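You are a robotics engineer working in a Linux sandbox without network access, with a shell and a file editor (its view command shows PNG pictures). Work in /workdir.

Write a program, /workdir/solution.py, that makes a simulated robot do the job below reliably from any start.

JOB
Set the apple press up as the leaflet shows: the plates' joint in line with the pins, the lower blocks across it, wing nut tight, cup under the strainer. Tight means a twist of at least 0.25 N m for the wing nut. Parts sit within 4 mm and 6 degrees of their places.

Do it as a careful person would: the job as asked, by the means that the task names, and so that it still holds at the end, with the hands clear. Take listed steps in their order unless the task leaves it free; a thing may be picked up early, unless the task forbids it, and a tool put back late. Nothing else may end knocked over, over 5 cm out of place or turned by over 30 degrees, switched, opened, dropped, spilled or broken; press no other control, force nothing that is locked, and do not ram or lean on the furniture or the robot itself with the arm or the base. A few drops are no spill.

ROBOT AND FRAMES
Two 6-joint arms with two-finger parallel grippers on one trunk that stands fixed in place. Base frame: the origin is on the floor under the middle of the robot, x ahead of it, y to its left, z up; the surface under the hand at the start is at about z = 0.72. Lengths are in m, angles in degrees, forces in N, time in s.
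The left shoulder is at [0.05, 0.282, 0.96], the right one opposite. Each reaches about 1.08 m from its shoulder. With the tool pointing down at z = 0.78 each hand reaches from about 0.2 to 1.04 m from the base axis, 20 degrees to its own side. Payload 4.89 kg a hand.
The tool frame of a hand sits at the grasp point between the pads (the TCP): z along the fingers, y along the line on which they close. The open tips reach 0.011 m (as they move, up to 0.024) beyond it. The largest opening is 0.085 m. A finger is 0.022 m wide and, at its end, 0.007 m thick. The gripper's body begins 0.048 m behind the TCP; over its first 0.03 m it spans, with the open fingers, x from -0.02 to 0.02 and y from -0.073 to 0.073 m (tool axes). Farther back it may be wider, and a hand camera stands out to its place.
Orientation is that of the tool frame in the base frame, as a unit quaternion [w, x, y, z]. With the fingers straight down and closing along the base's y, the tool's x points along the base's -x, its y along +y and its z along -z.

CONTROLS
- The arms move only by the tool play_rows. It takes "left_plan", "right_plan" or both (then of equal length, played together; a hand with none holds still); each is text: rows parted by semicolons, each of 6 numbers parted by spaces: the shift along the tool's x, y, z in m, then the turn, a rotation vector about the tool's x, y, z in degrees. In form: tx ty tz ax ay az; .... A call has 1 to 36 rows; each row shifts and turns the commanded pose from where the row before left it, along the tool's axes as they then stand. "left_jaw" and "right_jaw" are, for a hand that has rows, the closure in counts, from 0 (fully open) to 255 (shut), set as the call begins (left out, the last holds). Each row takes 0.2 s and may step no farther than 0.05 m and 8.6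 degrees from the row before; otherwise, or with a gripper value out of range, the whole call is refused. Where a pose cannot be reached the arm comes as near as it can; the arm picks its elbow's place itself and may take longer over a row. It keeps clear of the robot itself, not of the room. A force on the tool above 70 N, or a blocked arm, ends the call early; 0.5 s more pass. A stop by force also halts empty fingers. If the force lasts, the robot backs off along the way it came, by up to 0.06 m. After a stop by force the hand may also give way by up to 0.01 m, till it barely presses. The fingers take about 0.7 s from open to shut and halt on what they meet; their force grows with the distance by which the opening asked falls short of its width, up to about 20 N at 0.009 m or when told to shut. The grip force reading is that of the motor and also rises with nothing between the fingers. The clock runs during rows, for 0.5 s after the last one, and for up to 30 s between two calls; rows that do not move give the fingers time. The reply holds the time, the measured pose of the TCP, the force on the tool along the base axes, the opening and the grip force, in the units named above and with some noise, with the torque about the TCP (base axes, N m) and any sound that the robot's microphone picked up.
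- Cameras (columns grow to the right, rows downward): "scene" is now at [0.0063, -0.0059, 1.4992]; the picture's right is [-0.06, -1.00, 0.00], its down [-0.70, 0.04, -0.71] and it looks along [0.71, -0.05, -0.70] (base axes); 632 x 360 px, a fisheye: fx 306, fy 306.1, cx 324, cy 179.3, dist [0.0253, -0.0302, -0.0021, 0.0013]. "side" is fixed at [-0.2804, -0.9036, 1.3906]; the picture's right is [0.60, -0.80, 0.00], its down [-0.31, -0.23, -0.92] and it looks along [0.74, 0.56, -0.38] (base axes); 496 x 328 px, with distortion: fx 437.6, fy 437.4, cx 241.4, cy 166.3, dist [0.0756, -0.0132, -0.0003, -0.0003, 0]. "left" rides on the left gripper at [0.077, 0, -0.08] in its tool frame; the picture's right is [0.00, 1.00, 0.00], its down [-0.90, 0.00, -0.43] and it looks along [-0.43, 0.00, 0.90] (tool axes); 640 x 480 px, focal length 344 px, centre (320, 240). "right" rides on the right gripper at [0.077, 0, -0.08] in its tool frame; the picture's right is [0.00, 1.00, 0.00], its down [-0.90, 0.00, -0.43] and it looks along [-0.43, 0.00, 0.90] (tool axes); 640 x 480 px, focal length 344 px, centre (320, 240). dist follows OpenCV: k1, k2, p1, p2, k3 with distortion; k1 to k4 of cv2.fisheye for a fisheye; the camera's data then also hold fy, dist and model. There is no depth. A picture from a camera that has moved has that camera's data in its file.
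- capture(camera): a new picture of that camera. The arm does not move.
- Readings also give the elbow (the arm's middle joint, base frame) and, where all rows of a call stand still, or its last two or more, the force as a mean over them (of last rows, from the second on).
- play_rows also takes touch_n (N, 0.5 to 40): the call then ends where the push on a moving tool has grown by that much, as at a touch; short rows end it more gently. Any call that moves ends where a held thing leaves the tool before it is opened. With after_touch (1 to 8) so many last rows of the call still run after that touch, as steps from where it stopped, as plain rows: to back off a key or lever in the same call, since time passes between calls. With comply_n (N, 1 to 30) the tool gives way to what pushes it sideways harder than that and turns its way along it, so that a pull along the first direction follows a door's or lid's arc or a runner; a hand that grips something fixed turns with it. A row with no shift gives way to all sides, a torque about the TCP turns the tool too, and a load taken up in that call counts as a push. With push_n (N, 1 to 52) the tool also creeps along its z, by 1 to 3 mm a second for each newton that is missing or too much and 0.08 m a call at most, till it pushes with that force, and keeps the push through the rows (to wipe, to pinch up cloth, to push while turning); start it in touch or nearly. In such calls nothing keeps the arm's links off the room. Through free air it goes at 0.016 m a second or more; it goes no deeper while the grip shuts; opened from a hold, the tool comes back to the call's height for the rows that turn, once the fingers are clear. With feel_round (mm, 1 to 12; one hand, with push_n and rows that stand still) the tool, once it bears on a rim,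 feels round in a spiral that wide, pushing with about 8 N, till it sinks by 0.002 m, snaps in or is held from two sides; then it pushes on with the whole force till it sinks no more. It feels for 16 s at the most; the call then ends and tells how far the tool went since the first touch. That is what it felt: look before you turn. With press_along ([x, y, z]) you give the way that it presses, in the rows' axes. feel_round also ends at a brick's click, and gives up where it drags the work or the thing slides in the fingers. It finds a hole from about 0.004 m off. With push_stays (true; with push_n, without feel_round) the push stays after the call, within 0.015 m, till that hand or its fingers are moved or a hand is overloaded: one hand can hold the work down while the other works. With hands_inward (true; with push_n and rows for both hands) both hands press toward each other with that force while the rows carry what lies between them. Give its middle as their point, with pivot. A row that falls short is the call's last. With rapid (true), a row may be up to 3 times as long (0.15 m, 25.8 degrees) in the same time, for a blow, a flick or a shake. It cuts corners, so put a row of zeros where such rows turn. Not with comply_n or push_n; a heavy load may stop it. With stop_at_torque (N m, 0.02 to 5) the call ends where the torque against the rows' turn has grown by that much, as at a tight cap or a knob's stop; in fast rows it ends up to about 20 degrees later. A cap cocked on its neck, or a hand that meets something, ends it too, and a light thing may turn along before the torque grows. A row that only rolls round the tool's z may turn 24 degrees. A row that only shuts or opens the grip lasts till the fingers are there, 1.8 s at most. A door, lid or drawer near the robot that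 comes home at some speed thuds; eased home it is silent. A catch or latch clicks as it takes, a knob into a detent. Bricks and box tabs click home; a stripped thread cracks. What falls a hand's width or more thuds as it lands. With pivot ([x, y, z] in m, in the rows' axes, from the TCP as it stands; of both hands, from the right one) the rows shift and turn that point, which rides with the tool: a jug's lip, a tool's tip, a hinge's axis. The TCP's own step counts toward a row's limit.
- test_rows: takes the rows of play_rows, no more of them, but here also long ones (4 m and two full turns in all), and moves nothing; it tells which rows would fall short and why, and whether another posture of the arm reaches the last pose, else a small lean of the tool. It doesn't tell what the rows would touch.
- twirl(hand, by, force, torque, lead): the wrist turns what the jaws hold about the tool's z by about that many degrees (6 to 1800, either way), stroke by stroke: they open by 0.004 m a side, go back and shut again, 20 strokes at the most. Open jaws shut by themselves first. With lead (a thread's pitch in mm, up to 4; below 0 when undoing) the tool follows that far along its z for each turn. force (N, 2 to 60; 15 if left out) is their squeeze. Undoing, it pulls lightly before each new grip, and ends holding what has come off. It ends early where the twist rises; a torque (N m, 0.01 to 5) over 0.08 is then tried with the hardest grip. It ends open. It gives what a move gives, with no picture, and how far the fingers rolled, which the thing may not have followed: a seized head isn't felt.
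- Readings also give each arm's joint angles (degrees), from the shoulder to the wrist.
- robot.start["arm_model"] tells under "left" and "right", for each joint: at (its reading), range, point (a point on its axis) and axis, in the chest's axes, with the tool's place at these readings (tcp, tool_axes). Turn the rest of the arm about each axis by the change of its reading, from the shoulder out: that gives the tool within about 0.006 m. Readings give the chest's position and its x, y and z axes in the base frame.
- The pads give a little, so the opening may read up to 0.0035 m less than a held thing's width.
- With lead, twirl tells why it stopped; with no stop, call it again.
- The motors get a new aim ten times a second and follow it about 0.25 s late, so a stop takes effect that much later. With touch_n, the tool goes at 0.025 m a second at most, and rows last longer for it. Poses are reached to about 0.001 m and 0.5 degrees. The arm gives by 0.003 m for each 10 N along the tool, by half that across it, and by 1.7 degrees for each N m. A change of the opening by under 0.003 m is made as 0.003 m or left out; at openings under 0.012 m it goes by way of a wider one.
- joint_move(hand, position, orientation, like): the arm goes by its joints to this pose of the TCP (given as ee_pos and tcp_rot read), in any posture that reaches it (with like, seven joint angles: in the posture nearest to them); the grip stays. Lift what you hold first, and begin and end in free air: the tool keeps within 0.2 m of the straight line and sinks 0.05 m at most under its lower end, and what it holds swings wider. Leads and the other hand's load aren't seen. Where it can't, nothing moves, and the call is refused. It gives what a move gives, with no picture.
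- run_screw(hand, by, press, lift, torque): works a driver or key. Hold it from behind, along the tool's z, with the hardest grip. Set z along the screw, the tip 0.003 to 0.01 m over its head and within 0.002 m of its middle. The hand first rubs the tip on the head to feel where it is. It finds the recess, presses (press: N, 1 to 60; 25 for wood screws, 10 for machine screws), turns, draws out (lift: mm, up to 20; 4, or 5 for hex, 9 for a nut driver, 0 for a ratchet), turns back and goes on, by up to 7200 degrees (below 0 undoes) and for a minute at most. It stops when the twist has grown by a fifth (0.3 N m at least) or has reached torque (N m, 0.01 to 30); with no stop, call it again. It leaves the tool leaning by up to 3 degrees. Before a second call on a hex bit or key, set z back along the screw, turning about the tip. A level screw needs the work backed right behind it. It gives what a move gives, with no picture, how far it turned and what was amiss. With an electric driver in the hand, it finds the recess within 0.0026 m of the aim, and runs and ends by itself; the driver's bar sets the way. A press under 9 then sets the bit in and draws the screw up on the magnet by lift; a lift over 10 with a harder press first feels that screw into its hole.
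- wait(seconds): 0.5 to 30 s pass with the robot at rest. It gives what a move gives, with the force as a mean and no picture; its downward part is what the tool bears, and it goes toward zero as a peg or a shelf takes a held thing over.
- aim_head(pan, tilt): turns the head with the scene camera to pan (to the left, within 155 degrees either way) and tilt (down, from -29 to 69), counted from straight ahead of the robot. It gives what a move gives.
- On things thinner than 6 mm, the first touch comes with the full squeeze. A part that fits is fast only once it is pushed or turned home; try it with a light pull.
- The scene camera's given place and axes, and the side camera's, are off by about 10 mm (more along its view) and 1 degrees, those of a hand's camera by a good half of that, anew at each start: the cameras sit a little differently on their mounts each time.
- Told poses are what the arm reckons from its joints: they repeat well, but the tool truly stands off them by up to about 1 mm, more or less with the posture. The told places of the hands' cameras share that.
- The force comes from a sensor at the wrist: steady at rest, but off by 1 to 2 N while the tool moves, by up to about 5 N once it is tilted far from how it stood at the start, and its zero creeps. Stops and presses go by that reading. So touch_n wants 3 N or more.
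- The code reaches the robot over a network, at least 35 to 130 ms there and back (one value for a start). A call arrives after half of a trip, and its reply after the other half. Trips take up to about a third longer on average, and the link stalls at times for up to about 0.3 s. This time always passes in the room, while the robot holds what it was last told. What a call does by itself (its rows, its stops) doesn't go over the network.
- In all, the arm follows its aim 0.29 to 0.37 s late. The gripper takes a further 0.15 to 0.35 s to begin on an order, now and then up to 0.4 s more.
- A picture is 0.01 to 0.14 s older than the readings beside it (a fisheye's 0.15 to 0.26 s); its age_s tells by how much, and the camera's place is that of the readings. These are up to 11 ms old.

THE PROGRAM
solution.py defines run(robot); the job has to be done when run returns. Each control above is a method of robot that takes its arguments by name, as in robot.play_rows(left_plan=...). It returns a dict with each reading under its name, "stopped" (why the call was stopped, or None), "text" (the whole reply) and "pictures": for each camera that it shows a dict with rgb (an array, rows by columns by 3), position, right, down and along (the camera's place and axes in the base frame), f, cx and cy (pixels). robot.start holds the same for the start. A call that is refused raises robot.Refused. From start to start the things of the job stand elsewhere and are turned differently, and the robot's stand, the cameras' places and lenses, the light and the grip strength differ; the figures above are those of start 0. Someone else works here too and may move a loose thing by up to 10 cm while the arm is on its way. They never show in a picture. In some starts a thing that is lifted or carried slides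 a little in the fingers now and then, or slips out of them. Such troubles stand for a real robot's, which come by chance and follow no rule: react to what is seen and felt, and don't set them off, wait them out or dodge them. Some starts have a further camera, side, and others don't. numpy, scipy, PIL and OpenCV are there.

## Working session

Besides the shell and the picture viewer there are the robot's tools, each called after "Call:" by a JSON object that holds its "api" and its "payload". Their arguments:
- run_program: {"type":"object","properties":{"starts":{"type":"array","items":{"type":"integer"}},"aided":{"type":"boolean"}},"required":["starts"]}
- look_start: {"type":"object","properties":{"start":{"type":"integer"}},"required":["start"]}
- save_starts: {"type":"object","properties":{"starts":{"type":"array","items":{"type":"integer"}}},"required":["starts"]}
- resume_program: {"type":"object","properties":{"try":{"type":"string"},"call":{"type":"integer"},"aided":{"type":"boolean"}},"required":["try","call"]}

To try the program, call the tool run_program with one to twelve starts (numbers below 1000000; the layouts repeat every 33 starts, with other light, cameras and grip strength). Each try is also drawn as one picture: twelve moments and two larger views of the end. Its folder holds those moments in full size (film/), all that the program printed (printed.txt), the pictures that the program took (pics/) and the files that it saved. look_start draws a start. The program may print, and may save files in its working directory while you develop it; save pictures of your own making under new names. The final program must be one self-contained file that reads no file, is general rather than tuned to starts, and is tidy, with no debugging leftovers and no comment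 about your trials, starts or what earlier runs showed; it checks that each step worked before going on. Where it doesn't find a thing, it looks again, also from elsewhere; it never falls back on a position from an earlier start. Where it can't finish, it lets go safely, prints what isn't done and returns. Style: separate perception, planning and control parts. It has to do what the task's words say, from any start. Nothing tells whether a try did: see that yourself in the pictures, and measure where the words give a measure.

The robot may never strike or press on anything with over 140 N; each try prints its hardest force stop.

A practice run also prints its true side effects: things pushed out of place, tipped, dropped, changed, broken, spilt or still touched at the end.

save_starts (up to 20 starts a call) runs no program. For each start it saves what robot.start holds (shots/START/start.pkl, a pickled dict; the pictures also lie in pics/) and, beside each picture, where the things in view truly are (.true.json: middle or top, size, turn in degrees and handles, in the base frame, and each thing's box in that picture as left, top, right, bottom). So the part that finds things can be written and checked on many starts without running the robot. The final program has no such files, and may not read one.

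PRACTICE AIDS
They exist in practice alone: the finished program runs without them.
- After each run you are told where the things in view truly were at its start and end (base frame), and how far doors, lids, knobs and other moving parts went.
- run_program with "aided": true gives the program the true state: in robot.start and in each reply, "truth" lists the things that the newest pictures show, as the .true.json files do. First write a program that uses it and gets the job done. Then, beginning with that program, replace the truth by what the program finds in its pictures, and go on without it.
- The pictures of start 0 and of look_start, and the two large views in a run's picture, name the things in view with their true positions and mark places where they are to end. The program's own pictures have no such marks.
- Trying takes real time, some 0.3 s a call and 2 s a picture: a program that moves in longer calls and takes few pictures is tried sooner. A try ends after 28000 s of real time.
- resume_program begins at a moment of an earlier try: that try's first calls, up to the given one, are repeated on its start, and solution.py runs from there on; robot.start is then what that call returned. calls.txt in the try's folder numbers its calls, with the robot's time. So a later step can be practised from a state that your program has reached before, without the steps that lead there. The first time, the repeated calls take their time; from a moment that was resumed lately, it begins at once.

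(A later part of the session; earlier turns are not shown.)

```bash
cd /workdir; cat src/a_geometry.py src/b_models.py
```

```text
"""Sets up the apple press with two arms.

Sections: geometry, models of the things, perception, planning, control, the job.
Lengths are in metres, angles in degrees, poses are 4x4 matrices in the base frame.
"""
import itertools
from contextlib import suppress
from dataclasses import dataclass, field, replace
from functools import cache, cached_property

import cv2
import numpy as np
from scipy.ndimage import distance_transform_edt
from scipy.spatial.transform import Rotation

# =============================================================================
# Geometry
# =============================================================================


def turn(vector):
    """The rotation matrix of a rotation vector in degrees."""
    return cv2.Rodrigues(np.radians(np.asarray(vector, float)))[0]


def turn_of(matrix):
    """The rotation vector, in degrees, of a rotation matrix or a pose."""
    return Rotation.from_matrix(matrix[:3, :3]).as_rotvec(degrees=True)


def pose(place=(0, 0, 0), rotation=(0, 0, 0)):
    """A pose from a place and a rotation matrix or rotation vector."""
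    result = np.eye(4)
    result[:3, :3] = rotation if np.ndim(rotation) == 2 else turn(rotation)
    result[:3, 3] = place
    return result


def upright(x=0.0, y=0.0, z=0.0, yaw=0.0):
    return pose((x, y, z), (0, 0, yaw))


def inverse(a):
    return pose(-a[:3, :3].T @ a[:3, 3], a[:3, :3].T)


def carry(a, points):
    """Points of frame a, told in the frame in which a is given."""
    return np.asarray(points, float) @ a[:3, :3].T + a[:3, 3]


def shifted(a, x=0.0, y=0.0, z=0.0):
    """Pose a, moved along the base axes."""
    return pose(a[:3, 3] + (x, y, z), a[:3, :3])


def at_height(a, z):
    return shifted(a, z=z - a[2, 3])


def yaw_of(a):
    return float(np.degrees(np.arctan2(a[1, 0], a[0, 0])))


def lean_of(a):
    """The angle between the z axis of a pose and the vertical."""
    return float(np.degrees(np.arccos(np.clip(a[2, 2], -1, 1))))


def wrapped(angle, period=360.0):
    return (angle + period / 2) % period - period / 2


def heading(angle):
    return np.stack([np.cos(np.radians(angle)), np.sin(np.radians(angle))], -1)


def bearing(vector):
    return np.degrees(np.arctan2(vector[..., 1], vector[..., 0]))


def length(vector):
    return float(np.linalg.norm(vector))


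def unit(vectors):
    return vectors / np.maximum(np.linalg.norm(vectors, axis=-1, keepdims=True), 1e-12)


def apart(a, b):
    """The level distance between two poses."""
    return length(a[:2, 3] - b[:2, 3])


def blend(a, b, share):
    return pose(a[:3, 3] + share * (b[:3, 3] - a[:3, 3]),
                a[:3, :3] @ turn(share * turn_of(inverse(a) @ b)))


def line_edge(a, b, spacing):
    """Sample points and tangents of a straight edge."""
    a, b = np.asarray(a, float), np.asarray(b, float)
    count = max(1, round(length(b - a) / spacing))
    shares = (np.arange(count)[:, None] + 0.5) / count
    return a + shares * (b - a), np.tile(unit(b - a), (count, 1))


def circle_edge(at, radius, z, spacing):
    count = max(16, round(2 * np.pi * radius / spacing))
    angle = np.arange(count) * 2 * np.pi / count
    cos, sin, zero = np.cos(angle), np.sin(angle), np.zeros(count)
    return np.c_[at[0] + radius * cos, at[1] + radius * sin, zero + z], np.c_[-sin, cos, zero]


def slab_span(start, step, low, high):
    """Where rays are between two values of one coordinate."""
    step = np.where(np.abs(step) < 1e-9, 1e-9, step)
    a, b = (low - start) / step, (high - start) / step
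    return np.minimum(a, b), np.maximum(a, b)


def circle_span(start, rays, radius):
    """Where rays are inside an endless upright cylinder."""
    a = np.maximum(rays[:, 0] ** 2 + rays[:, 1] ** 2, 1e-12)
    b = rays[:, :2] @ start
    square = b * b - a * (start @ start - radius ** 2)
    root = np.sqrt(np.maximum(square, 0))
    return np.where(square > 0, (-b - root) / a, np.inf), np.where(square > 0, (root - b) / a, -np.inf)


def polygon_span(start, rays, corners):
    """Where rays are inside an endless upright prism on a convex, anticlockwise polygon."""
    sides = np.roll(corners, -1, 0) - corners
    normals = np.c_[sides[:, 1], -sides[:, 0]]
    rate = rays[:, :2] @ normals.T
    rate = np.where(np.abs(rate) < 1e-14, 1e-14, rate)
    reach = ((corners - start) * normals).sum(1) / rate
    return np.where(rate < 0, reach, -np.inf).max(1), np.where(rate > 0, reach, np.inf).min(1)


def first_hit(outer, slab, hollow=None):
    enter, leave = np.maximum(outer[0], slab[0]), np.minimum(outer[1], slab[1])
    if hollow is not None:
        enter = np.where((enter >= hollow[0]) & (enter <= hollow[1]), hollow[1], enter)
    return np.where((enter < leave) & (enter > 0), enter, np.inf)


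def extruded_distance(level, z, low, high):
    rise = np.maximum(low - z, z - high)
    return np.hypot(np.maximum(level, 0), np.maximum(rise, 0)) + np.minimum(np.maximum(level, rise), 0)


class Round:
    """An upright cylinder, with a bore if hole is given. A spacing of 0 hides its edges from fits.

    Only a roomy bore counts as free space.
    """

    def __init__(self, paint, radius, low, high, hole=0.0, at=(0, 0), spacing=0.003, roomy=False):
        self.paint, self.radius, self.low, self.high, self.hole = paint, radius, low, high, hole
        self.at, self.spacing, self.roomy = np.array(at, float), spacing, roomy
        self.hull = self.at + radius * heading(np.arange(0, 360, 22.5))
        self.rims = [circle_edge(at, r, z, spacing) for r in (radius, hole) for z in (high, low)
                     if r and spacing and (z == high or high - low > 0.001)]

    def edges(self, eye):
        toward = eye[:2] - self.at
        if not self.spacing or self.high - self.low < 0.004 or length(toward) <= self.radius:
            return self.rims
        spread = np.degrees(np.arccos(self.radius / length(toward)))
        flanks = [self.at + self.radius * heading(bearing(toward) + s * spread) for s in (1, -1)]
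        return self.rims + [line_edge((*p, self.low), (*p, self.high), self.spacing) for p in flanks]

    def hit(self, eye, rays):
        start = eye[:2] - self.at
        return first_hit(circle_span(start, rays, self.radius - 5e-5),
                         slab_span(eye[2], rays[:, 2], self.low, self.high),
                         circle_span(start, rays, self.hole) if self.hole else None)

    def distance(self, points):
        out = np.hypot(points[:, 0] - self.at[0], points[:, 1] - self.at[1])
        level = np.maximum(out - self.radius, self.hole - out) if self.roomy else out - self.radius
        return extruded_distance(level, points[:, 2], self.low, self.high)


class Prism:
    """An upright prism on an anticlockwise polygon; notch is a convex cut out of its hull."""

    def __init__(self, paint, corners, low, high, notch=None, spacing=0.003):
        self.paint, self.low, self.high = paint, low, high
        self.corners = np.array(corners, float)
        self.hull = self.corners[cv2.convexHull(self.corners.astype(np.float32), returnPoints=False)[:, 0]]
        self.notch = None if notch is None else np.array(notch, float)
        self.rims = []
        if spacing:
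            before, after = np.roll(self.corners, 1, 0), np.roll(self.corners, -1, 0)
            for a, b, c in zip(before, self.corners, after):
                self.rims += [line_edge((*b, z), (*c, z), spacing) for z in (high, low)]
                if unit(b - a) @ unit(c - b) < 0.7:
                    self.rims.append(line_edge((*b, low), (*b, high), spacing))

    def edges(self, eye):
        return self.rims

    def hit(self, eye, rays):
        return first_hit(polygon_span(eye[:2], rays, self.hull),
                         slab_span(eye[2], rays[:, 2], self.low, self.high),
                         None if self.notch is None else polygon_span(eye[:2], rays, self.notch))

    def distance(self, points):
        sides = np.roll(self.hull, -1, 0) - self.hull
        normals = unit(np.c_[sides[:, 1], -sides[:, 0]])
        level = (points[:, :2] @ normals.T - (self.hull * normals).sum(1)).max(1)
        return extruded_distance(level, points[:, 2], self.low, self.high)


def rectangle(x0, x1, y0, y1):
    return [(x0, y0), (x1, y0), (x1, y1), (x0, y1)]


def box(paint, x, y, z, spacing=0.003):
    return Prism(paint, rectangle(*x, *y), *z, spacing=spacing)


def corners_of(shape):
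    """Points on the upper and lower rims of all solids of a shape."""
    return np.vstack([np.c_[solid.hull, np.full(len(solid.hull), z)] for solid in shape for z in (solid.low, solid.high)])


def outline_of(shape):
    """The corners of a shape, and points along its straight edges and up its long shafts."""
    edges = [points[::3] for solid in shape if isinstance(solid, Prism) for points, _ in solid.rims]
    shafts = [(*corner, z) for solid in shape if solid.high - solid.low > 0.04
              for corner in solid.hull[::4] for z in np.arange(solid.low, solid.high, 0.006)]
    return np.vstack([corners_of(shape), *edges, *shafts])


def middle_of(shape):
    corners = corners_of(shape)
    return (corners.min(0) + corners.max(0)) / 2


def distance_to(body, points):
    shape, at = body
    local = carry(inverse(at), points)
    return np.min([solid.distance(local) for solid in shape], axis=0)


def lattice(*axes):
    return np.array(list(itertools.product(*axes)), float)


# =============================================================================
# Models of the things, each in its own frame with z = 0 at its foot
# =============================================================================

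PAINTS = {  # colours as shares of the table's; None where they cannot be foretold
    "table": (1.0, 1.0, 1.0), "red": (0.67, 0.22, 0.2), "iron": (0.17, 0.17, 0.18),
    "oak": (0.67, 0.49, 0.33), "stave": (0.67, 0.49, 0.33), "beech": (0.78, 0.61, 0.39), "walnut": (0.42, 0.3, 0.22),
    "green": (0.42, 0.58, 0.46), "pulp": (0.72, 0.54, 0.26),
    "ink": (0.3, 0.22, 0.15), "pad": (0.55, 0.56, 0.62), "rubber": (0.2, 0.2, 0.2),
    "brass": None, "steel": None, "mesh": None, "enamel": None, "paper": None, "print": None, "unknown": None,
}

LUG_OFFSET, RING_OFFSET, SCREW_TOP, THREAD_PITCH = 0.086, 0.143, 0.2485, 0.002
BOARD = [box("stave", (-0.110, 0.200), (-0.105, 0.105), (0, 0.010), 0.006),
         Round("ink", 0.0328, 0.010, 0.0105, 0.0312, (RING_OFFSET, 0), 0.005)]
FRAME = [
    *[Round("red", 0.009, 0.010, 0.087, at=0.096 * heading(a), spacing=0) for a in (60, 180, 300)],
    Round("red", 0.104, 0.0885, 0.1015, 0.100, spacing=0.006),
    Round("red", 0.101, 0.0865, 0.0905, spacing=0),
    box("red", (0.100, 0.120), (-0.013, 0.013), (0.0765, 0.0985), 0),
    Round("red", 0.024, 0.0755, 0.0805, 0.018, (RING_OFFSET, 0)),
    Round("stave", 0.0754, 0.0905, 0.1645, 0.067, spacing=0, roomy=True),
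    Round("iron", 0.077, 0.1445, 0.1565, 0.0754, spacing=0.006, roomy=True),
    Round("iron", 0.077, 0.1055, 0.1175, 0.0754, spacing=0.006),
    Round("pulp", 0.067, 0.0905, 0.145, spacing=0),
    Round("steel", 0.0078, 0.145, 0.2435, spacing=0.004),
    Round("steel", 0.005, 0.2435, SCREW_TOP, spacing=0),
    *[Round("iron", 0.0073, z, z + 0.012, 0.004, (s * LUG_OFFSET, 0), 0.002, roomy=True)
      for s in (1, -1) for z in (0.1055, 0.1445)],
]
PRESS = BOARD + FRAME  # on the screw's axis, x toward the ring

STAND = [Prism("paper", [(-0.097, 0), (0.097, 0), (0.06, 0.268), (0.057, 0.268)], -0.216, 0.216, spacing=0)]
DRAWINGS = [box("print", (x0 / 1000, x1 / 1000), (y0 / 1000, y1 / 1000), (0, 0.002), 0) for x0, x1, y0, y1 in (
    (-195, -115, 200, 255), (-85, -20, 200, 240), (15, 80, 200, 245), (120, 190, 190, 240),
    (-185, -120, 100, 150), (-85, -20, 100, 145), (20, 85, 100, 130), (125, 185, 100, 145),
    (-203, -125, 10, 70), (-100, -35, 15, 65), (20, 85, 20, 75), (108, 200, 15, 77))]


def leaflet_bodies(at):
    """The leaflet on its stand: x along its lower edge, y away from the reader."""
    return [(STAND, at @ pose(rotation=np.array([[0, 0, 1.0], [1, 0, 0], [0, 1, 0]]))),
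            (DRAWINGS, at @ pose((0, -0.097, 0), (60, 0, 0)))]


KNOB_OFFSET = 0.038
HALF_DISC = [0.064 * heading(a) for a in np.linspace(0.9, 179.1, 25)]
SHAPES = {
    "pin": [Round("brass", 0.0069, 0.0517, 0.0656, spacing=0.0015), Round("steel", 0.003, 0.0012, 0.0515, spacing=0.002)],
    "holder": [box("walnut", (-0.045, 0.045), (-0.020, 0.020), (0, 0.034))],
    "plate": [Prism("beech", [*HALF_DISC, (-0.010, 0.001), (-0.010, 0.010), (0.010, 0.010), (0.010, 0.001)],
                    0, 0.014, rectangle(-0.010, 0.010, -0.010, 0.010)),
              Round("walnut", 0.007, 0.014, 0.0316, at=(0, KNOB_OFFSET), spacing=0.002)],
    "block": [box("oak", (-0.0447, 0.0447), (-0.0107, 0.0107), (0, 0.0217))],
    "disc": [Round("iron", 0.045, 0, 0.006, 0.009), Round("iron", 0.019, 0.006, 0.018, 0.009, spacing=0.002)],
    "washer": [Round("brass", 0.017, 0, 0.0089, 0.0088, spacing=0.0015)],
    "nut": [Round("red", 0.016, 0, 0.024, 0.0075, spacing=0.002),
            box("red", (0.015, 0.0395), (-0.004, 0.004), (0.0085, 0.029), 0.002),
            box("red", (-0.0395, -0.015), (-0.004, 0.004), (0.0085, 0.029), 0.002)],
    "strainer": [Round("mesh", 0.0165, 0.02, 0.0208, spacing=0.002), Round("steel", 0.0215, 0.0122, 0.021, 0.0165),
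                 Round("mesh", 0.0135, 0, 0.02, spacing=0.004)],
    "cup": [Round("green", 0.0273, 0.0474, 0.0483, 0.0256, spacing=0.002),
            Round("enamel", 0.0266, 0.02, 0.0474, 0.0256, spacing=0),
            Round("enamel", 0.0251, 0.0023, 0.02, 0.0245), Round("enamel", 0.0235, 0, 0.003, spacing=0)],
}
COUNTS = {"holder": 1, "plate": 2, "block": 4, "disc": 1, "nut": 1, "cup": 1, "washer": 1, "pin": 2, "strainer": 1}
PERIODS = {"holder": 180, "plate": 360, "block": 180, "nut": 180}  # the turn after which a thing looks the same


@dataclass(eq=False)
class Rest:
    """A way in which a thing rests on a level surface."""
    at: np.ndarray
    period: float  # the turn after which it looks the same; 0 for any
    paint: str  # what tells it from above

    @classmethod
    def tipped(cls, kind, rotation, period=360, paint=None):
        """The rest of a thing that is so turned, with its middle over the origin."""
        shape, at = SHAPES[kind], pose(rotation=rotation)
        x, y, _ = carry(at, middle_of(shape))
        return cls(shifted(at, -x, -y, -carry(at, corners_of(shape))[:, 2].min()), period, paint or shape[0].paint)


UPRIGHT = {kind: Rest(upright(z=0.004 if kind == "pin" else 0), PERIODS.get(kind, 0), shape[0].paint)
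           for kind, shape in SHAPES.items()}
OVERTURNED = {  # how else a thing may rest after a fall
    "pin": [Rest.tipped("pin", (0, 85, 0))],
    "block": [Rest.tipped("block", (0, 90, 0), 90)],
    "nut": [Rest.tipped("nut", turn((90, 0, 0)) @ turn((0, 0, roll))) for roll in (18, -18)],
    "strainer": [Rest.tipped("strainer", (0, 57, 0)), Rest.tipped("strainer", (0, 180, 0), 0)],
    "cup": [Rest.tipped("cup", (0, 85.5, 0), paint="enamel")],
}

WIDEST = 0.085  # the largest opening of a hand


def tip_reach(gap):
    """How far the finger tips stand out beyond the TCP at an opening."""
    return float(np.sqrt(0.05715 ** 2 - (gap / 2 - 0.0051) ** 2) - 0.0322)


PAD_FACE = [(-0.011, -0.0375), (0.011, -0.0375), (0.011, -0.003), (0.009, 0), (-0.009, 0), (-0.011, -0.003)]
PAD = [Prism("rubber", PAD_FACE, 0, 0.0015, spacing=0.002), Prism("pad", PAD_FACE, 0.0015, 0.007, spacing=0.002)]
FINGER_BACK = [box("unknown", (-0.008, 0.008), (-0.040, -0.004), (0.007, 0.017), 0),
               box("unknown", (-0.016, 0.016), (-0.070, -0.036), (0.003, 0.022), 0),
               box("unknown", (-0.022, 0.022), (-0.110, -0.046), (0.018, 0.060), 0),
               box("unknown", (-0.022, 0.022), (-0.110, -0.060), (-0.012, 0.018), 0)]


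def finger_poses(tool, gap):
    """The frames of both fingers: at the tip, y along the finger, z outward from the pad's face."""
    return [tool @ pose((0, s * (gap / 2 + 0.0003), tip_reach(gap)), np.array([[-s, 0, 0], [0, 0, s], [0, 1, 0]], float))
            for s in (1, -1)]


def finger_bodies(tool, gap):
    return [(shape, at) for at in finger_poses(tool, gap) for shape in (PAD, FINGER_BACK)]
```

```bash
cd /workdir; cat src/c_edges.py src/d_search.py
```

```text
# =============================================================================
# Perception: fitting models to the edges in a picture
# =============================================================================

CAMERA_IN_TOOL = pose((0.077, 0, -0.08), np.array([[0, -0.90229, -0.43113], [1, 0, 0], [0, -0.43113, 0.90229]]))
PAINT_NAMES = list(PAINTS)
PAINT_COLOURS = np.array([PAINTS[name] or (np.nan,) * 3 for name in PAINT_NAMES])
UNKNOWN = PAINT_NAMES.index("unknown")


def mount_pose(values):
    """A camera's offset from its told place, from millimetres and degrees."""
    return pose(np.asarray(values[:3]) / 1000, values[3:6])


@dataclass
class Lens:
    """What has been learnt about a camera."""
    mount: np.ndarray = field(default_factory=lambda: np.eye(4))  # its offset from its told place
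    drift: np.ndarray = field(default_factory=lambda: np.eye(4))  # takes its arm's reckoning to that of the other arm
    white: np.ndarray = None  # the table's colour in its pictures


class View:
    """A picture with its camera. gap is the opening of the hand that carries the camera, if one does."""

    def __init__(self, picture, lens, gap=None):
        self.lens, self.gap = lens, gap
        axes = Rotation.from_matrix(np.c_[picture["right"], picture["down"], picture["along"]]).as_matrix()
        self.given = pose(picture["position"], axes)
        self.focal, self.middle = picture["f"], np.array([picture["cx"], picture["cy"]]) - 0.5
        self.rgb = picture["rgb"]
        if picture.get("model") == "fisheye":
            fisheye = self.matrix
            self.middle = np.array([450.0, 250.0])
            self.rgb = cv2.fisheye.undistortImage(self.rgb, fisheye, np.array(picture["dist"]), Knew=self.matrix,
                                                  new_size=(900, 500))
        self.size = np.array(self.rgb.shape[1::-1])

    @property
    def told(self):
        return self.lens.drift @ self.given

    @property
    def tool(self):
        return self.told @ inverse(CAMERA_IN_TOOL)

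    @property
    def camera(self):
        return self.told @ self.lens.mount

    @property
    def matrix(self):
        return np.array([[self.focal, 0, self.middle[0]], [0, self.focal, self.middle[1]], [0, 0, 1.0]])

    @property
    def image(self):
        """The colours as shares of the table's."""
        white = table_colour(self.rgb) if self.lens.white is None else self.lens.white
        return cv2.GaussianBlur(self.rgb.astype(np.float32), (0, 0), 0.6) / white.astype(np.float32)

    def pixels(self, points):
        """Pixels of points that are given in the camera's frame."""
        return self.focal * points[..., :2] / np.maximum(points[..., 2:], 1e-3) + self.middle

    def rays(self, pixels, camera):
        flat = (pixels - self.middle) / self.focal
        return unit(np.c_[flat, np.ones(len(flat))]) @ camera[:3, :3].T

    def fingers(self):
        return [] if self.gap is None else finger_bodies(self.tool, self.gap)

    def clear(self, bodies):
        """A mask of the picture: 1 away from its border, the fingers and the bodies."""
        columns, rows = self.size // 4
        pixels = np.stack(np.meshgrid(np.arange(columns), np.arange(rows)), -1).reshape(-1, 2) * 4 + 1.5
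        depth, _ = cast(self.camera[:3, 3], self.rays(pixels, self.camera), [*self.fingers(), *bodies])
        free = np.isinf(depth).reshape(rows, columns) & self.rgb[:4 * rows:4, :4 * columns:4].any(2)
        free = cv2.erode(free.astype(np.float32), np.ones((3, 3)), borderValue=0)
        return cv2.resize(free, tuple(map(int, self.size)))


def table_colour(rgb):
    """The commonest light colour of a picture."""
    pixels = rgb[::4, ::4].reshape(-1, 3).astype(float)
    lightness = pixels.min(1)
    return np.median(pixels[lightness >= np.percentile(lightness, 70)], axis=0)


def cast(eye, rays, bodies):
    """Distance and paint of what rays meet first among bodies, each a shape and a pose."""
    depth, paint = np.full(len(rays), np.inf), np.zeros(len(rays), int)
    for shape, at in bodies:
        local_eye, local_rays = carry(inverse(at), eye), rays @ at[:3, :3]
        for solid in shape:
            reach = solid.hit(local_eye, local_rays)
            nearer = reach < depth
            depth[nearer], paint[nearer] = reach[nearer], PAINT_NAMES.index(solid.paint)
    return depth, paint


def sample(image, pixels):
    pixels = pixels.astype(np.float32)
    return cv2.remap(image, pixels[..., 0], pixels[..., 1], cv2.INTER_LINEAR, borderMode=cv2.BORDER_REPLICATE)


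class Trace:
    """The visible edge points of one body in one view, and the steps in colour found across them."""

    def __init__(self, view, image, camera, body, bodies, span):
        shape, at = body
        eye = camera[:3, 3]
        edges = [(*edge, k, j) for k, solid in enumerate(shape)
                 for j, edge in enumerate(solid.edges(carry(inverse(at), eye)))]
        points, tangents = (np.vstack([edge[i] for edge in edges]) for i in (0, 1))
        source = np.vstack([np.tile(edge[2:], (len(edge[0]), 1)) for edge in edges])
        seen = carry(inverse(camera) @ at, points)
        pixels = view.pixels(seen)
        along = view.pixels(carry(inverse(camera) @ at, points + 0.001 * tangents)) - pixels
        rays = carry(at, points) - eye
        reach = np.linalg.norm(rays, axis=1)
        keep = (seen[:, 2] > 0.03) & (pixels > 4).all(1) & (pixels < view.size - 5).all(1)
        keep &= np.linalg.norm(along, axis=1) * reach > 0.0002 * view.focal
        keep[keep] = cast(eye, unit(rays[keep]), bodies)[0] > reach[keep] - 0.0008
        along = unit(along[keep])
        normals = np.c_[-along[:, 1], along[:, 0]]
        ahead, behind = (cast(eye, view.rays(pixels[keep] + s * normals, camera), bodies)[1] for s in (0.8, -0.8))
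        clear = (ahead != UNKNOWN) & (behind != UNKNOWN)
        keep[keep] = clear
        self.view, self.points, self.source, self.pixels = view, points[keep], source[keep], pixels[keep]
        self.normals = normals[clear]
        self.contrast = (PAINT_COLOURS[ahead] - PAINT_COLOURS[behind])[clear]
        self.outline = (ahead != behind)[clear]
        self.offsets = np.arange(-span - 1, span + 1.01, 0.5)
        self.steps = self.strengths = np.zeros((len(self.points), 1))
        if len(self.points):
            self.search(image, along[clear])

    def search(self, image, along):
        """Notes place and strength of every step in colour of the expected kind across each point."""
        grid = self.pixels[:, None] + self.offsets[None, :, None] * self.normals[:, None]
        profile = sum(sample(image, grid + s * along[:, None]) for s in (-1.2, 0, 1.2)) / 3
        light = np.clip(profile.mean(2).max(1), 0.5, 1)
        slope = (profile[:, 2:] - profile[:, :-2]) / light[:, None, None]
        known = np.nan_to_num(np.linalg.norm(self.contrast, axis=1)) > 0.2
        signed = np.einsum("nsc,nc->ns", slope, unit(np.nan_to_num(self.contrast)))
        response = np.where(known[:, None], signed, np.linalg.norm(slope, axis=2))
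        left, mid, right = response[:, :-2], response[:, 1:-1], response[:, 2:]
        peak = (mid > left) & (mid >= right) & (mid > 0.015)
        self.steps = self.offsets[2:-2] + 0.25 * (left - right) / np.minimum(left - 2 * mid + right, -1e-9) * peak
        strength = np.where(peak, mid, 0)
        self.strengths = strength ** 2 / (strength ** 2 + 0.07 ** 2) * np.where(self.outline, 1, 0.5)[:, None]

    def moved(self, body_in_camera):
        """How far each point has moved across its edge, in pixels."""
        return ((self.view.pixels(carry(body_in_camera, self.points)) - self.pixels) * self.normals).sum(1)

    def matches(self, moved, width):
        """The likeliest step for each point, and its weight."""
        likely = self.strengths * np.exp(-0.5 * ((self.steps - moved[:, None]) / width) ** 2)
        best = likely.argmax(1)[:, None]
        return np.take_along_axis(self.steps, best, 1)[:, 0], np.take_along_axis(likely, best, 1)[:, 0]


@dataclass
class Fit:
    values: np.ndarray
    support: float  # how much of the visible outline lies on edges of the picture, 0 to 1
    points: int  # how many outline points were visible
    traces: list


def fit_edges(views, stage, start, spread, spans, context=()):
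    """Finds the values for which stage(values, view), a camera pose and bodies, agrees best with the views.

    spread tells how far each value may lie from start; spans are the search widths in pixels, round by round.
    """
    start, spread = np.array(start, float), np.array(spread, float)
    values, images = start.copy(), [view.image for view in views]

    def motions(trial):
        staged = [stage(trial, view) for view in views]
        placed = [inverse(camera) @ at for camera, bodies in staged for _, at in bodies]
        return [trace.moved(at) for trace, at in zip(traces, placed)]

    def matched(moved, width):
        pairs = [trace.matches(part, width) for trace, part in zip(traces, moved)]
        return (np.concatenate(column) for column in zip(*pairs))

    for span in spans:
        traces = []
        for view, image in zip(views, images):
            camera, bodies = stage(values, view)
            others = [body for body in view.fingers() if not any(body[0] is shape for shape, _ in bodies)]
            traces += [Trace(view, image, camera, body, [*bodies, *context, *others], span) for body in bodies]
        cuts = np.cumsum([len(trace.points) for trace in traces])[:-1]
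        slopes = np.array([np.concatenate(motions(values + 0.01 * step)) / 0.01 for step in np.diag(spread)]).T
        change = np.zeros(len(values))
        for width in np.geomspace(span / 2, max(span / 5, 0.7), 8):
            targets, weights = matched(np.split(slopes @ change, cuts), width)
            weighted = slopes.T * weights / max(1.5, width ** 2)
            change = np.linalg.solve(weighted @ slopes + np.eye(len(values)),
                                     weighted @ targets - (values - start) / spread)
        values = values + change * spread
    _, weights = matched(motions(values), 1.2)
    outline = np.concatenate([trace.outline for trace in traces])
    return Fit(values, float(weights[outline].sum() / max(outline.sum(), 1)), int(outline.sum()), traces)


# =============================================================================
# Perception: searching pictures for things
# =============================================================================


def band(values, low, high, soft):
    return np.clip(np.minimum(values - low, high - values) / soft + 0.5, 0, 1)


def cue(paint, image):
    """How well the colours of an image agree with a paint, from 0 to 1."""
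    red, green, blue = (image[..., k] + 0.01 for k in range(3))
    warm, yellow, light = (red - green) / (red + green), (green - blue) / (green + blue), (red + green + blue) / 3
    if paint == "red":
        return band(warm, 0.25, 2, 0.08)
    if paint == "brass":
        return band(yellow, 0.32, 2, 0.1) * band(warm, -0.05, 0.27, 0.06)
    if paint == "iron":
        return band(light, -1, 0.3, 0.1) * band(warm, -0.12, 0.1, 0.06)
    if paint in ("green", "enamel"):
        return band(warm, -1, -0.022, 0.03)
    if paint == "steel":
        return band(warm, -0.08, 0.08, 0.06) * band(yellow, -0.15, 0.14, 0.08)
    if paint == "mesh":
        return band(light, 0.2, 0.8, 0.15) * band(warm, -0.06, 0.06, 0.04) * band(yellow, -0.15, 0.08, 0.05)
    if paint == "print":
        return band(np.minimum(green, blue), -1, 0.68, 0.35)
    wood = band(warm, 0.055, 0.26, 0.04) * band(yellow, 0.07, 0.38, 0.06)
    return wood * (band(light, -1, 0.46, 0.15) if paint == "walnut" else band(light, 0.24, 2, 0.15))


def oriented_edges(image, soft):
    """Two maps of the edges in an image: the cosine and sine of twice their direction, times their strength."""
    across, along = (cv2.Sobel(image, cv2.CV_32F, *way, scale=0.125).reshape(*image.shape[:2], -1)
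                     for way in ((1, 0), (0, 1)))
    xx, yy, xy = (across ** 2).mean(2), (along ** 2).mean(2), (across * along).mean(2)
    return (xx - yy) / (xx + yy + soft ** 2), 2 * xy / (xx + yy + soft ** 2)


class Area:
    """A level grid in a frame: x runs along its columns, y along its rows."""

    def __init__(self, frame, low, high, cell):
        self.cell, self.frame = cell, frame @ pose((*low, 0))
        self.size = tuple(int(n) + 1 for n in np.round(np.subtract(high, low) / cell))

    @classmethod
    def around(cls, frame, reach, cell):
        return cls(frame, (-reach, -reach), (reach, reach), cell)

    def points(self):
        columns, rows = np.meshgrid(*map(np.arange, self.size))
        return carry(self.frame, self.cell * np.c_[columns.ravel(), rows.ravel(), np.zeros(rows.size)])


def top_of(bodies, points):
    """Height and paint of bodies as seen from straight above some points; the height is NaN beside them."""
    eye = points.mean(0) + (0, 0, 100)
    rays = unit(points - eye)
    depth, paint = cast(eye, rays, bodies)
    return np.where(np.isfinite(depth), eye[2] + np.minimum(depth, 200) * rays[:, 2], np.nan), paint


class Pattern:
    """What a thing looks like from above: weighted marks for its paints and edges, on level layers."""

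    def __init__(self, bodies, paints, reach, cell, layer, edge_share=0.5, surround=0.8):
        self.cell, self.layers = cell, []
        area = Area.around(np.eye(4), reach, cell)
        height, paint = (values.reshape(area.size) for values in top_of(bodies, area.points()))
        points = area.points()[:, :2].reshape(*area.size, 2)
        nearest = height[tuple(distance_transform_edt(np.isnan(height), return_indices=True)[1])]
        for name in paints:
            shown = (paint == PAINT_NAMES.index(name)).astype(np.float32)
            weights = shown - surround * cv2.GaussianBlur(shown, (0, 0), 4)
            weights *= (1 - edge_share) / len(paints) / weights[weights > 0].sum()
            self.add(name, points, weights, nearest, layer)
        if edge_share:
            relief = np.nan_to_num(height).astype(np.float32)
            cosine, sine = oriented_edges(np.minimum(relief, 0.004) + 0.1 * relief, 0.0005)
            weights = cosine + 1j * sine
            self.add("edge", points, weights * edge_share / np.abs(weights).sum(), cv2.dilate(relief, np.ones((3, 3))), layer)

    def add(self, name, points, weights, heights, layer):
        used = np.abs(weights) > 0.03 * np.abs(weights).max()
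        levels = np.round(heights / layer)
        for level in np.unique(levels[used]):
            here = used & (levels == level)
            if np.abs(weights[here]).sum() > 0.02 * np.abs(weights).sum():
                self.layers.append((name, round(float(heights[here].mean()) / 0.003) * 0.003, points[here], weights[here]))

    def kernel(self, points, weights, yaw):
        half = int(np.ceil(np.linalg.norm(points, axis=1).max() / self.cell))
        cells = np.round(points @ turn((0, 0, yaw))[:2, :2].T / self.cell).astype(int) + half
        kernel = np.zeros((2 * half + 1,) * 2, np.float32)
        np.add.at(kernel, (cells[:, 1], cells[:, 0]), weights)
        return kernel


class Mosaic:
    """Views laid together on level planes, without their fingers and the hiding bodies."""

    def __init__(self, views, area, hiding=()):
        self.area, self.planes, self.cues = area, {}, {}
        self.views = [(view, np.dstack([view.image, view.clear(hiding)])) for view in views]

    def plane(self, height):
        """The colours at a height over the area, and where any view shows them."""
        if height not in self.planes:
            area, total = self.area, 0
            grid = np.array([[area.cell, 0, 0], [0, area.cell, 0], [0, 0, height], [0, 0, 1]])
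            xs, ys = (np.arange(n, dtype=np.float32) for n in area.size)
            for view, layers in self.views:
                warp = view.matrix @ (inverse(view.camera) @ area.frame)[:3] @ grid
                laid = cv2.warpPerspective(layers, warp, area.size, flags=cv2.INTER_LINEAR | cv2.WARP_INVERSE_MAP)
                ahead = np.add.outer(warp[2, 1] * ys, warp[2, 0] * xs) > -warp[2, 2]
                x, y, z = map(float, carry(inverse(area.frame), view.camera[:3, 3]))
                squared = np.add.outer((area.cell * ys - y) ** 2, (area.cell * xs - x) ** 2) + (height - z) ** 2
                weight = cv2.blur(laid[..., 3], (7, 7)) * laid[..., 3] ** 2 * ahead / squared ** 4
                laid[..., 3] = 1
                total = total + laid * weight[..., None]
            self.planes[height] = total[..., :3] / np.maximum(total[..., 3:], 1e-12), total[..., 3] > 1e-6
        return self.planes[height]

    def cue(self, name, height):
        if (name, height) not in self.cues:
            image, seen = self.plane(height)
            inner = cv2.erode(seen.astype(np.float32), np.ones((3, 3)))
            maps = oriented_edges(image, 0.025) if name == "edge" else [cue(name, image)]
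            self.cues[name, height] = [one * inner for one in maps]
        return self.cues[name, height]

    def sweep(self, pattern, yaws, count, spacing):
        """The best few places for a pattern, as scores and poses on the area."""
        scores = np.zeros((len(yaws), *self.area.size[::-1]), np.float32)
        for score, yaw in zip(scores, yaws):
            for name, height, points, weights in pattern.layers:
                turned = weights * np.exp(2j * np.radians(yaw)) if name == "edge" else weights
                for values, part in zip(self.cue(name, height), (turned.real, turned.imag)):
                    score += cv2.filter2D(values, -1, pattern.kernel(points, part, yaw), borderType=cv2.BORDER_CONSTANT)
        best, found = scores.max(0), []
        for _ in range(count):
            _, score, _, (column, row) = cv2.minMaxLoc(best)
            yaw = yaws[scores[:, row, column].argmax()]
            found.append((score, self.area.frame @ upright(self.area.cell * column, self.area.cell * row, 0, yaw)))
            cv2.circle(best, (column, row), int(spacing / self.area.cell), -1, -1)
        return found
```

```bash
cd /workdir; cat src/e_scene.py
```

```text
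# =============================================================================
# Perception: what is where
# =============================================================================

TABLE_HEIGHT = 0.72
WORK_LOW, WORK_HIGH = np.array([-0.57, -0.35]), np.array([0.67, 0.42])  # the table top, in the press's frame
PRESS_SCORE, LEAFLET_SCORE = 0.38, 0.36  # the least scores at which they count as found
SLIDES = [(0, 0, 0), (0, -5, 0), (4, 0, 0), (-4, 0, 0), (0, 0, 5), (0, 0, -5), (0, 0, 14), (0, 0, -14)]  # mm, mm, degrees
SWINGS = [(0, 0, sense * angle) for angle in range(24, 80, 11) for sense in (1, -1)]  # only two views tell these apart
LEANS = [(0, 0, 0), (5, 12, 0), (5, -12, 0), (5, 0, 12), (5, 0, -12)]  # mm up, degrees, degrees
LEDGES = [(0.011, 0.24), (0.145, 0.08), (0.159, 0.08), (0.1645, 0.09), (0.181, 0.06),
          (0.203, 0.06), (0.221, 0.04)]  # the heights at which a thing may lie on the press, and how far from the screw
HEAPS = (0.014, 0.022, 0.034)  # the heights at which it may lie on other parts


def nudged(at, values, centre):
    """A pose, shifted by millimetres and turned about a point by degrees."""
    return pose(centre + np.asarray(values[:3]) / 1000, values[3:6]) @ pose(-centre) @ at


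@cache
def pattern_of(kind, rest=None):
    if kind == "press":
        return Pattern([(PRESS, np.eye(4))], ["red", "stave"], 0.26, 0.006, 0.03, edge_share=0)
    if kind == "leaflet":
        return Pattern(leaflet_bodies(np.eye(4)), ["print"], 0.27, 0.008, 0.015, edge_share=0, surround=1.05)
    return Pattern([(SHAPES[kind], rest.at)], [rest.paint], 0.09, 0.002, 0.008)


def find_press(views, near=None):
    """The score and rough pose of the press: anywhere before the robot, or near a pose."""
    if near is None:
        area, yaws = Area(upright(z=TABLE_HEIGHT), (0, -1.1), (1.4, 1.1), 0.006), np.arange(0, 360, 10)
    else:
        area, yaws = Area.around(near, 0.3, 0.006), np.arange(-10, 11, 2)
    return Mosaic(views, area).sweep(pattern_of("press"), yaws, 1, 0.1)[0]


def find_leaflet(views, press):
    """The score and pose of the leaflet, which stands behind the press."""
    mosaic = Mosaic(views, Area(press, (-0.7, -0.1), (0.8, 0.6), 0.008), [(PRESS, press)])
    return mosaic.sweep(pattern_of("leaflet"), np.arange(-40, 41, 3), 1, 0.1)[0]


def best_shift(view, bodies, context, shifts):
    """Of some shifts of bodies along the camera's axes, the one that lays their outlines best on the picture's edges."""
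    image, camera = view.image, view.camera
    traces = [Trace(view, image, camera, body, [*bodies, *context], 1) for body in bodies]
    points = np.vstack([carry(inverse(camera) @ at, trace.points) for trace, (_, at) in zip(traces, bodies)])
    angles = 2 * np.radians(bearing(np.vstack([trace.normals for trace in traces])))
    edges = cv2.GaussianBlur(np.dstack(oriented_edges(image, 0.02)), (0, 0), 1.3)
    scores = [(sample(edges, view.pixels(points + some[:, None])) * np.c_[np.cos(angles), np.sin(angles)]).sum((1, 2))
              for some in np.array_split(shifts, len(shifts) // 4000 + 1)]
    return shifts[np.concatenate(scores).argmax()]


def pads_of(view):
    return [(PAD, at) for at in finger_poses(view.tool, view.gap)]


def calibrate_by_pads(view):
    """Finds the place of a hand's camera on its mount from its own finger pads."""
    toward = unit(carry(inverse(CAMERA_IN_TOOL), (0, 0, 0)))
    steps = lattice(np.arange(-0.013, 0.0131, 0.0007), np.arange(-0.013, 0.0131, 0.0007), np.arange(-0.027, 0.027, 0.0015))
    view.lens.mount = np.eye(4)
    shift = best_shift(view, pads_of(view), view.fingers(), steps @ np.array([(1, 0, 0), (0, 1, 0), toward]))
    fit = fit_edges([view], lambda values, view: (view.told @ mount_pose(values), pads_of(view)),
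                    [*(-1000 * shift), 0, 0, 0], [2, 2, 2, 0.4, 0.4, 0.4], [5, 3, 2])
    view.lens.mount = mount_pose(fit.values)
    return fit


def calibrate_by_press(views, press):
    """Fits the mount of a hand's camera together with the press. Returns the pose of the press and the fit."""
    lens = views[0].lens

    def placed(values):
        return nudged(press, [*values[6:9], 0, 0, values[9]], press[:3, 3])

    def stage(values, view):
        return view.told @ mount_pose(values), [(PRESS, placed(values)), *pads_of(view)]

    start = [*(1000 * lens.mount[:3, 3]), *turn_of(lens.mount), 0, 0, 0, 0]
    fit = fit_edges(views, stage, start, [1.5, 1.5, 1.5, 0.6, 0.6, 0.6, 8, 8, 3, 3], [14, 8, 4, 2.5])
    lens.mount = mount_pose(fit.values)
    return placed(fit.values), fit


def anchor(view, press, context):
    """Takes out of a view what its arm misreckons in that posture, as far as the press shows it."""
    eye = view.camera[:3, 3]
    fit = fit_edges([view], lambda values, view: (nudged(view.camera, values, eye), [(PRESS, press)]),
                    np.zeros(6), (1, 1, 1, 0.15, 0.15, 0.15), [5, 2.5], context)
    view.lens = replace(view.lens, drift=nudged(view.lens.drift, fit.values, eye))
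    return view


def colour_match(view, body, context, first=0):
    """How well a view agrees with the paint of a body's first solid, and how large a share of that paint it shows."""
    shape, at = body
    corners = view.pixels(carry(inverse(view.camera) @ at, corners_of(shape[first:])))
    pixels = lattice(*np.linspace(corners.min(0), corners.max(0), 28).T)
    eye, rays = view.camera[:3, 3], view.rays(pixels, view.camera)
    depth, paint = cast(eye, rays, [body])
    shown = (depth < cast(eye, rays, [*context, *view.fingers()])[0]) & ((pixels > 0) & (pixels < view.size - 1)).all(1)
    painted = paint == PAINT_NAMES.index(shape[first].paint)
    if (shown & painted).sum() < 4:
        return 0.0, 0.0
    colours = sample(view.image, pixels[shown & painted][None])
    return float(cue(shape[first].paint, colours).mean()), float(shown[painted].mean())


def accent_shows(views, kind, at, context):
    """Whether the knob of a plate or the shaft of a lying pin has its colour, which tells them from wood and pulp."""
    if kind != "plate" and (kind != "pin" or lean_of(at) < 45):
        return True
    matches = [colour_match(view, (SHAPES[kind], at), context, 1) for view in views]
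    return np.mean([match for match, share in matches if share > 0.5] or 0) > 0.45


@dataclass
class Sighting:
    at: np.ndarray
    support: float
    colour: float
    bonus: float = 0.0  # for being where it was expected
    moved: bool = False  # it has slid in the fingers

    @property
    def score(self):
        return self.support * self.colour ** 0.5 + self.bonus


def views_of(views, body, context, count=3, share=0.4):
    """The nearest few views that show a good part of a body."""
    middle = carry(body[1], middle_of(body[0]))
    ahead = [view for view in views if unit(carry(inverse(view.camera), middle))[2] > 0.6]
    ahead.sort(key=lambda view: length(view.camera[:3, 3] - middle))
    return list(itertools.islice((view for view in ahead if colour_match(view, body, context)[1] > share), count))


def sight(views, kind, at, context, spread, spans, frame=np.eye(4), centre=None):
    """Fits a thing near a pose. spread is in millimetres and degrees, along the axes of a frame."""
    shape, local = SHAPES[kind], inverse(frame) @ at
    centre = carry(local, middle_of(shape) if centre is None else centre)
    fit = fit_edges(views, lambda values, view: (view.camera, [(shape, frame @ nudged(local, values, centre))]),
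                    np.zeros(6), spread, spans, context)
    at = frame @ nudged(local, fit.values, centre)
    colour = max(colour_match(view, (shape, at), context)[0] for view in views)
    return Sighting(at, fit.support if fit.points >= 12 else 0.0, colour)


def sight_held(views, kind, held, contact, context):
    """Fits a part in the fingers, between which it may have slid or swung. The first view is the holding hand's."""
    at, across = views[0].tool @ held, views[0].tool[:3, 1]
    ahead = unit(np.cross(across, at[:3, 2]))
    frame = pose(rotation=np.c_[ahead, across, np.cross(ahead, across)])
    swivel, alone = 3 if kind == "plate" else 0.4, len(views) == 1
    context = context if alone else [*context, *views[0].fingers()]
    starts = [frame @ nudged(inverse(frame) @ at, (x, 0, z, 0, swing, 0), carry(inverse(frame) @ at, contact))
              for x, z, swing in SLIDES + ([] if alone else SWINGS)]
    slid = max((sight(views, kind, start, context, (4, 0.3, 4, 0.5, 6, swivel), [16, 9, 5, 2.5], frame, contact)
                for start in starts), key=lambda seen: seen.support)
    give = (0.7, 0.25, 1, 0.3, 0.6, swivel) if alone else (1.5, 0.3, 1.5, 0.5, 3, swivel)
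    firm = sight(views, kind, at, context, give, [7, 4, 2.5], frame, contact)
    margin = 0.12 if alone and kind not in ("plate", "block") else 0.03
    return replace(slid, moved=True) if slid.support > firm.support + margin else firm


def sight_resting(views, kind, at, context, may_lean=False):
    """Fits a part that rests near a pose."""
    shifts = lattice(*[np.arange(-0.009, 0.0091, 0.001)] * 2, [0])
    axes = views[0].camera[:3, :3]
    shift = axes @ best_shift(views[0], [(SHAPES[kind], at)], [*context, *views[0].fingers()], shifts @ axes)
    level = max((sight(views, kind, start, context, (6, 6, 0.4, 0.2, 0.2, 8), [9, 5, 2.5])
                 for start in [at, shifted(at, *shift)][:1 + (length(shift) > 0.002)]), key=lambda seen: seen.support)
    if not may_lean:
        return level
    centre = carry(level.at, middle_of(SHAPES[kind]))
    leaning = max((sight(views, kind, nudged(level.at, (0, 0, *lean, 0), centre), context, (4, 4, 5, 8, 8, 6), [14, 8, 4, 2.5])
                   for lean in LEANS), key=lambda seen: seen.support)
    sightlines = unit(np.array([view.camera[:3, 3] for view in views]) - centre)
    margin = 0.22 if (sightlines @ sightlines.T).min() > 0.9 else 0.06
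    return leaning if leaning.support > level.support + margin else level


def sight_threaded(views, kind, at, context):
    """Fits a part that a hole or the screw keeps upright and in line: all that can be amiss is its height."""
    return max((sight(views, kind, shifted(at, z=rise), context, (0.8, 0.8, 4, 0.3, 0.3, 6), [9, 5, 2.5])
                for rise in (0, 0.006, 0.012, 0.02)), key=lambda seen: seen.score)


def overlap(a, b):
    """Whether two bodies take up the same room."""
    def inner_points(shape, at):
        return carry(at, np.vstack([0.7 * corners_of([solid]) + 0.3 * middle_of([solid]) for solid in shape]))
    return min(distance_to(a, inner_points(*b)).min(), distance_to(b, inner_points(*a)).min()) < -0.0005


@dataclass(eq=False)
class Part:
    kind: str
    at: np.ndarray = None  # None while its place is not known, or a hand holds it
    last: np.ndarray = None  # the point at which it was last known to be
    seat: object = None
    fell_from: np.ndarray = None  # where it left a hand; since then it may lie on anything, and any way up
    searches: int = 0  # how often it has been looked for since it was lost
    steady: bool = False  # a search has found it just where it had been lost

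    @property
    def body(self):
        return SHAPES[self.kind], self.at

    @property
    def fallen(self):
        return self.fell_from is not None

    def distance(self, at):
        """How far a pose is from where the part was last known to be."""
        return 9.0 if self.last is None else length(self.last - at[:3, 3])

    def lose(self, place=None):
        """Forgets the pose of the part; with a place, it has fallen from there."""
        self.last, self.fell_from = (self.at[:3, 3], self.fell_from) if place is None else (place, place)
        self.at, self.seat, self.searches = None, None, 0


class Scene:
    """What is known of the press, the leaflet and the parts."""

    GOOD, SURE = 0.33, 0.45  # the least scores for a part on the bare table, and anywhere else
    PLAIN = 0.65  # a part that shows so well in its old place is not searched for

    def __init__(self, press):
        self.press, self.leaflet = press, None
        self.parts = [Part(kind) for kind, count in COUNTS.items() for _ in range(count)]
        self.refuted = []  # the kinds and poses of parts that a hand did not find where they seemed to be

    @property
    def floor(self):
        return self.press[2, 3]

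    def fixtures(self):
        return [(PRESS, self.press), *([] if self.leaflet is None else leaflet_bodies(self.leaflet)[:1])]

    def bodies(self, but=None):
        return self.fixtures() + [part.body for part in self.parts if part.at is not None and part is not but]

    def loose(self, kind=None):
        return [part for part in self.parts if part.at is not None and part.seat is None and kind in (None, part.kind)]

    def missing(self, kind=None):
        return [part for part in self.parts if part.at is None and kind in (None, part.kind)]

    def in_view(self, views, point, reach):
        """The loose parts near a point that some views ought to show."""
        return [part for part in self.loose() if length(part.at[:2, 3] - point[:2]) < reach
                and views_of(views, part.body, self.bodies(part), share=0.55)]

    def whole_table(self):
        return Area(self.press, WORK_LOW, WORK_HIGH, 0.002)

    def table_around(self, point, reach):
        return Area.around(upright(*point[:2], self.floor), reach, 0.002)

    def rests(self, kind):
        """The ways in which a missing part of a kind may rest."""
        fallen = any(part.fallen for part in self.missing(kind))
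        return [UPRIGHT[kind], *(OVERTURNED.get(kind, []) if fallen else [])]

    def seeds(self, mosaic, kind, rests):
        """The poses at which a mosaic may show a kind of part."""
        return [at @ rest.at for rest in rests
                for score, at in mosaic.sweep(pattern_of(kind, rest), np.arange(0, max(rest.period, 1), 12),
                                              len(self.missing(kind)) + 3, 0.02) if score > 0.15]

    def seeds_aloft(self, views, part):
        """The poses at which some views may show a fallen part lying on the press, or on other parts."""
        kind, (*place, top), seeds = part.kind, part.fell_from, []
        ledges = [(shifted(self.press, z=height), reach) for height, reach in LEDGES]
        ledges += [(upright(*place, self.floor + height), 0.16) for height in HEAPS]
        for frame, reach in ledges:
            if frame[2, 3] < top + 0.01 and length(frame[:2, 3] - place) < reach + 0.2:
                above = [solid for solid in PRESS if self.floor + solid.high > frame[2, 3] + 0.03]
                mosaic = Mosaic(views, Area.around(frame, reach, 0.002), [(above, self.press), *self.fixtures()[1:]])
                seeds += self.seeds(mosaic, kind, OVERTURNED[kind] if kind == "pin" else self.rests(kind))
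        return [at for at in seeds if -0.005 < self.air_under(kind, at) < 0.008]

    def detect(self, views, area, doubted=(), guesses=()):
        """Searches an area of the table for the missing parts, and for some whose places are in doubt.

        guesses are further kinds and poses to try.
        """
        hints = []
        for part in doubted:
            context = self.bodies(part)
            seen = self.sight(views, part.kind, part.at, context)
            if seen.score > self.PLAIN and apart(seen.at, part.at) < 0.004 and not part.fallen:
                part.at = seen.at
            else:
                hints.append((part.kind, part.at))
                part.lose()
        mosaic = Mosaic(views, area, self.fixtures())
        for kind in filter(self.missing, COUNTS):
            seeds = self.seeds(mosaic, kind, self.rests(kind)) + [at for name, at in guesses if name == kind]
            self.adopt(kind, views, seeds, [at for name, at in hints if name == kind])

    def check_stack(self, views):
        """Takes the topmost blocks off their seats if some views show that they have been knocked aside."""
        stack = [part for part in self.parts if part.seat and part.kind in ("block", "disc")]
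        for part in [part for part in stack if all(other.at[2, 3] < part.at[2, 3] + 0.005 for other in stack)]:
            context = self.bodies(part)
            if part.kind == "block" and (showing := views_of(views, part.body, context, share=0.55)):
                seen = sight_resting(showing, part.kind, part.at, context)
                if seen.score < self.GOOD or part.seat.miss(self.press, seen.at) > 0.9:
                    part.lose(part.at[:3, 3])

    def air_under(self, kind, at):
        """How far a part at a pose is from touching anything; below 0 if it reaches into something."""
        points = carry(at, outline_of(SHAPES[kind]))
        return min(points[:, 2].min() - self.floor, *(distance_to(body, points).min() for body in self.bodies()))

    def taken(self, kind, at):
        """Whether a pose reaches into another part. Standing pins do so with their holder."""
        return any(overlap((SHAPES[kind], at), part.body) for part in self.parts if part.at is not None
                   and ({kind, part.kind} != {"pin", "holder"} or max(lean_of(at), lean_of(part.at)) > 20))

    def believable(self, views, kind, seen):
        if seen.score < self.GOOD or self.taken(kind, seen.at):
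            return False
        showing, air = views_of(views, (SHAPES[kind], seen.at), self.bodies()), self.air_under(kind, seen.at)
        if not showing or not accent_shows(showing, kind, seen.at, self.bodies()):
            return False
        if any(length(seen.at[2, :3] - rest.at[2, :3]) < 0.02 and seen.at[2, 3] - rest.at[2, 3] < self.floor + 0.005
               for rest in self.rests(kind)):
            return distance_to((BOARD, self.press), carry(seen.at, outline_of(SHAPES[kind])) + (0, 0, 0.004)).min() > -0.003
        return seen.score > self.SURE and -0.003 < air < 0.0045

    def oddity(self, kind, at):
        """How much less likely a pose is for a missing part: overturned, high up, or far from where it fell."""
        ran = [length(part.fell_from[:2] - at[:2, 3]) if part.fallen else 0 for part in self.missing(kind)]
        return 0.05 * (lean_of(at) > 45) + 0.1 * (at[2, 3] > self.floor + 0.08) + 0.5 * min(ran)

    def settled(self, kind, at):
        """The pose into which a part would sink on what lies under it."""
        centre = carry(at, middle_of(SHAPES[kind]))
        points = carry(at, outline_of(SHAPES[kind]))
        low = [([solid for solid in shape if place[2, 3] + solid.high < points[:, 2].min() + 0.024], place)
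               for shape, place in self.bodies() if lean_of(place) < 90]
        depths = np.fmax(top_of(low, points)[0], self.floor) - points[:, 2]
        slopes = lattice(*[np.linspace(-0.45, 0.45, 37)] * 2)
        rises = (depths - slopes @ (points - centre)[:, :2].T).max(1)
        best = (rises + 0.004 * np.linalg.norm(slopes, axis=1)).argmin()
        x, y = np.degrees(np.arctan(slopes[best]))
        return nudged(at, (0, 0, 1000 * rises[best], y, -x, 0), centre)

    @staticmethod
    def sight(views, kind, at, context, may_lean=False):
        """Fits a resting part in the best of some views."""
        showing = views_of(views, (SHAPES[kind], at), context)
        return sight_resting(showing, kind, at, context, may_lean) if showing else Sighting(at, 0.0, 0.0)

    def adopt(self, kind, views, seeds, hints=()):
        """Takes the seeds that fit best for the missing parts of a kind. Hints are earlier poses: glare cannot refute them."""
        context = self.bodies()
        sightings = [self.sight(views, kind, at, context) for at in hints]
        for seen, at in zip(sightings, hints):
            if apart(seen.at, at) < 0.004:
                seen.colour, seen.bonus = max(seen.colour, 0.8), 0.1
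        fallen = any(part.fallen for part in self.missing(kind))
        sightings += [self.sight(views, kind, at, context) for at in seeds if fallen or not self.taken(kind, at)]
        if fallen:
            best = sorted(sightings, key=lambda seen: self.oddity(kind, seen.at) - seen.score)[:8]
            sightings += [self.sight(views, kind, self.settled(kind, seen.at), context, k < 4) for k, seen in enumerate(best)]
        for seen in sightings:
            seen.bonus -= 0.08 * sum(name == kind and apart(at, seen.at) < 0.012 for name, at in self.refuted)
        for seen in sorted(sightings, key=lambda seen: self.oddity(kind, seen.at) - seen.score):
            if self.missing(kind) and self.believable(views, kind, seen):
                part = min(self.missing(kind), key=lambda part: part.distance(seen.at))
                part.at, part.steady = seen.at, part.searches > 0 and part.distance(seen.at) < 0.003
```

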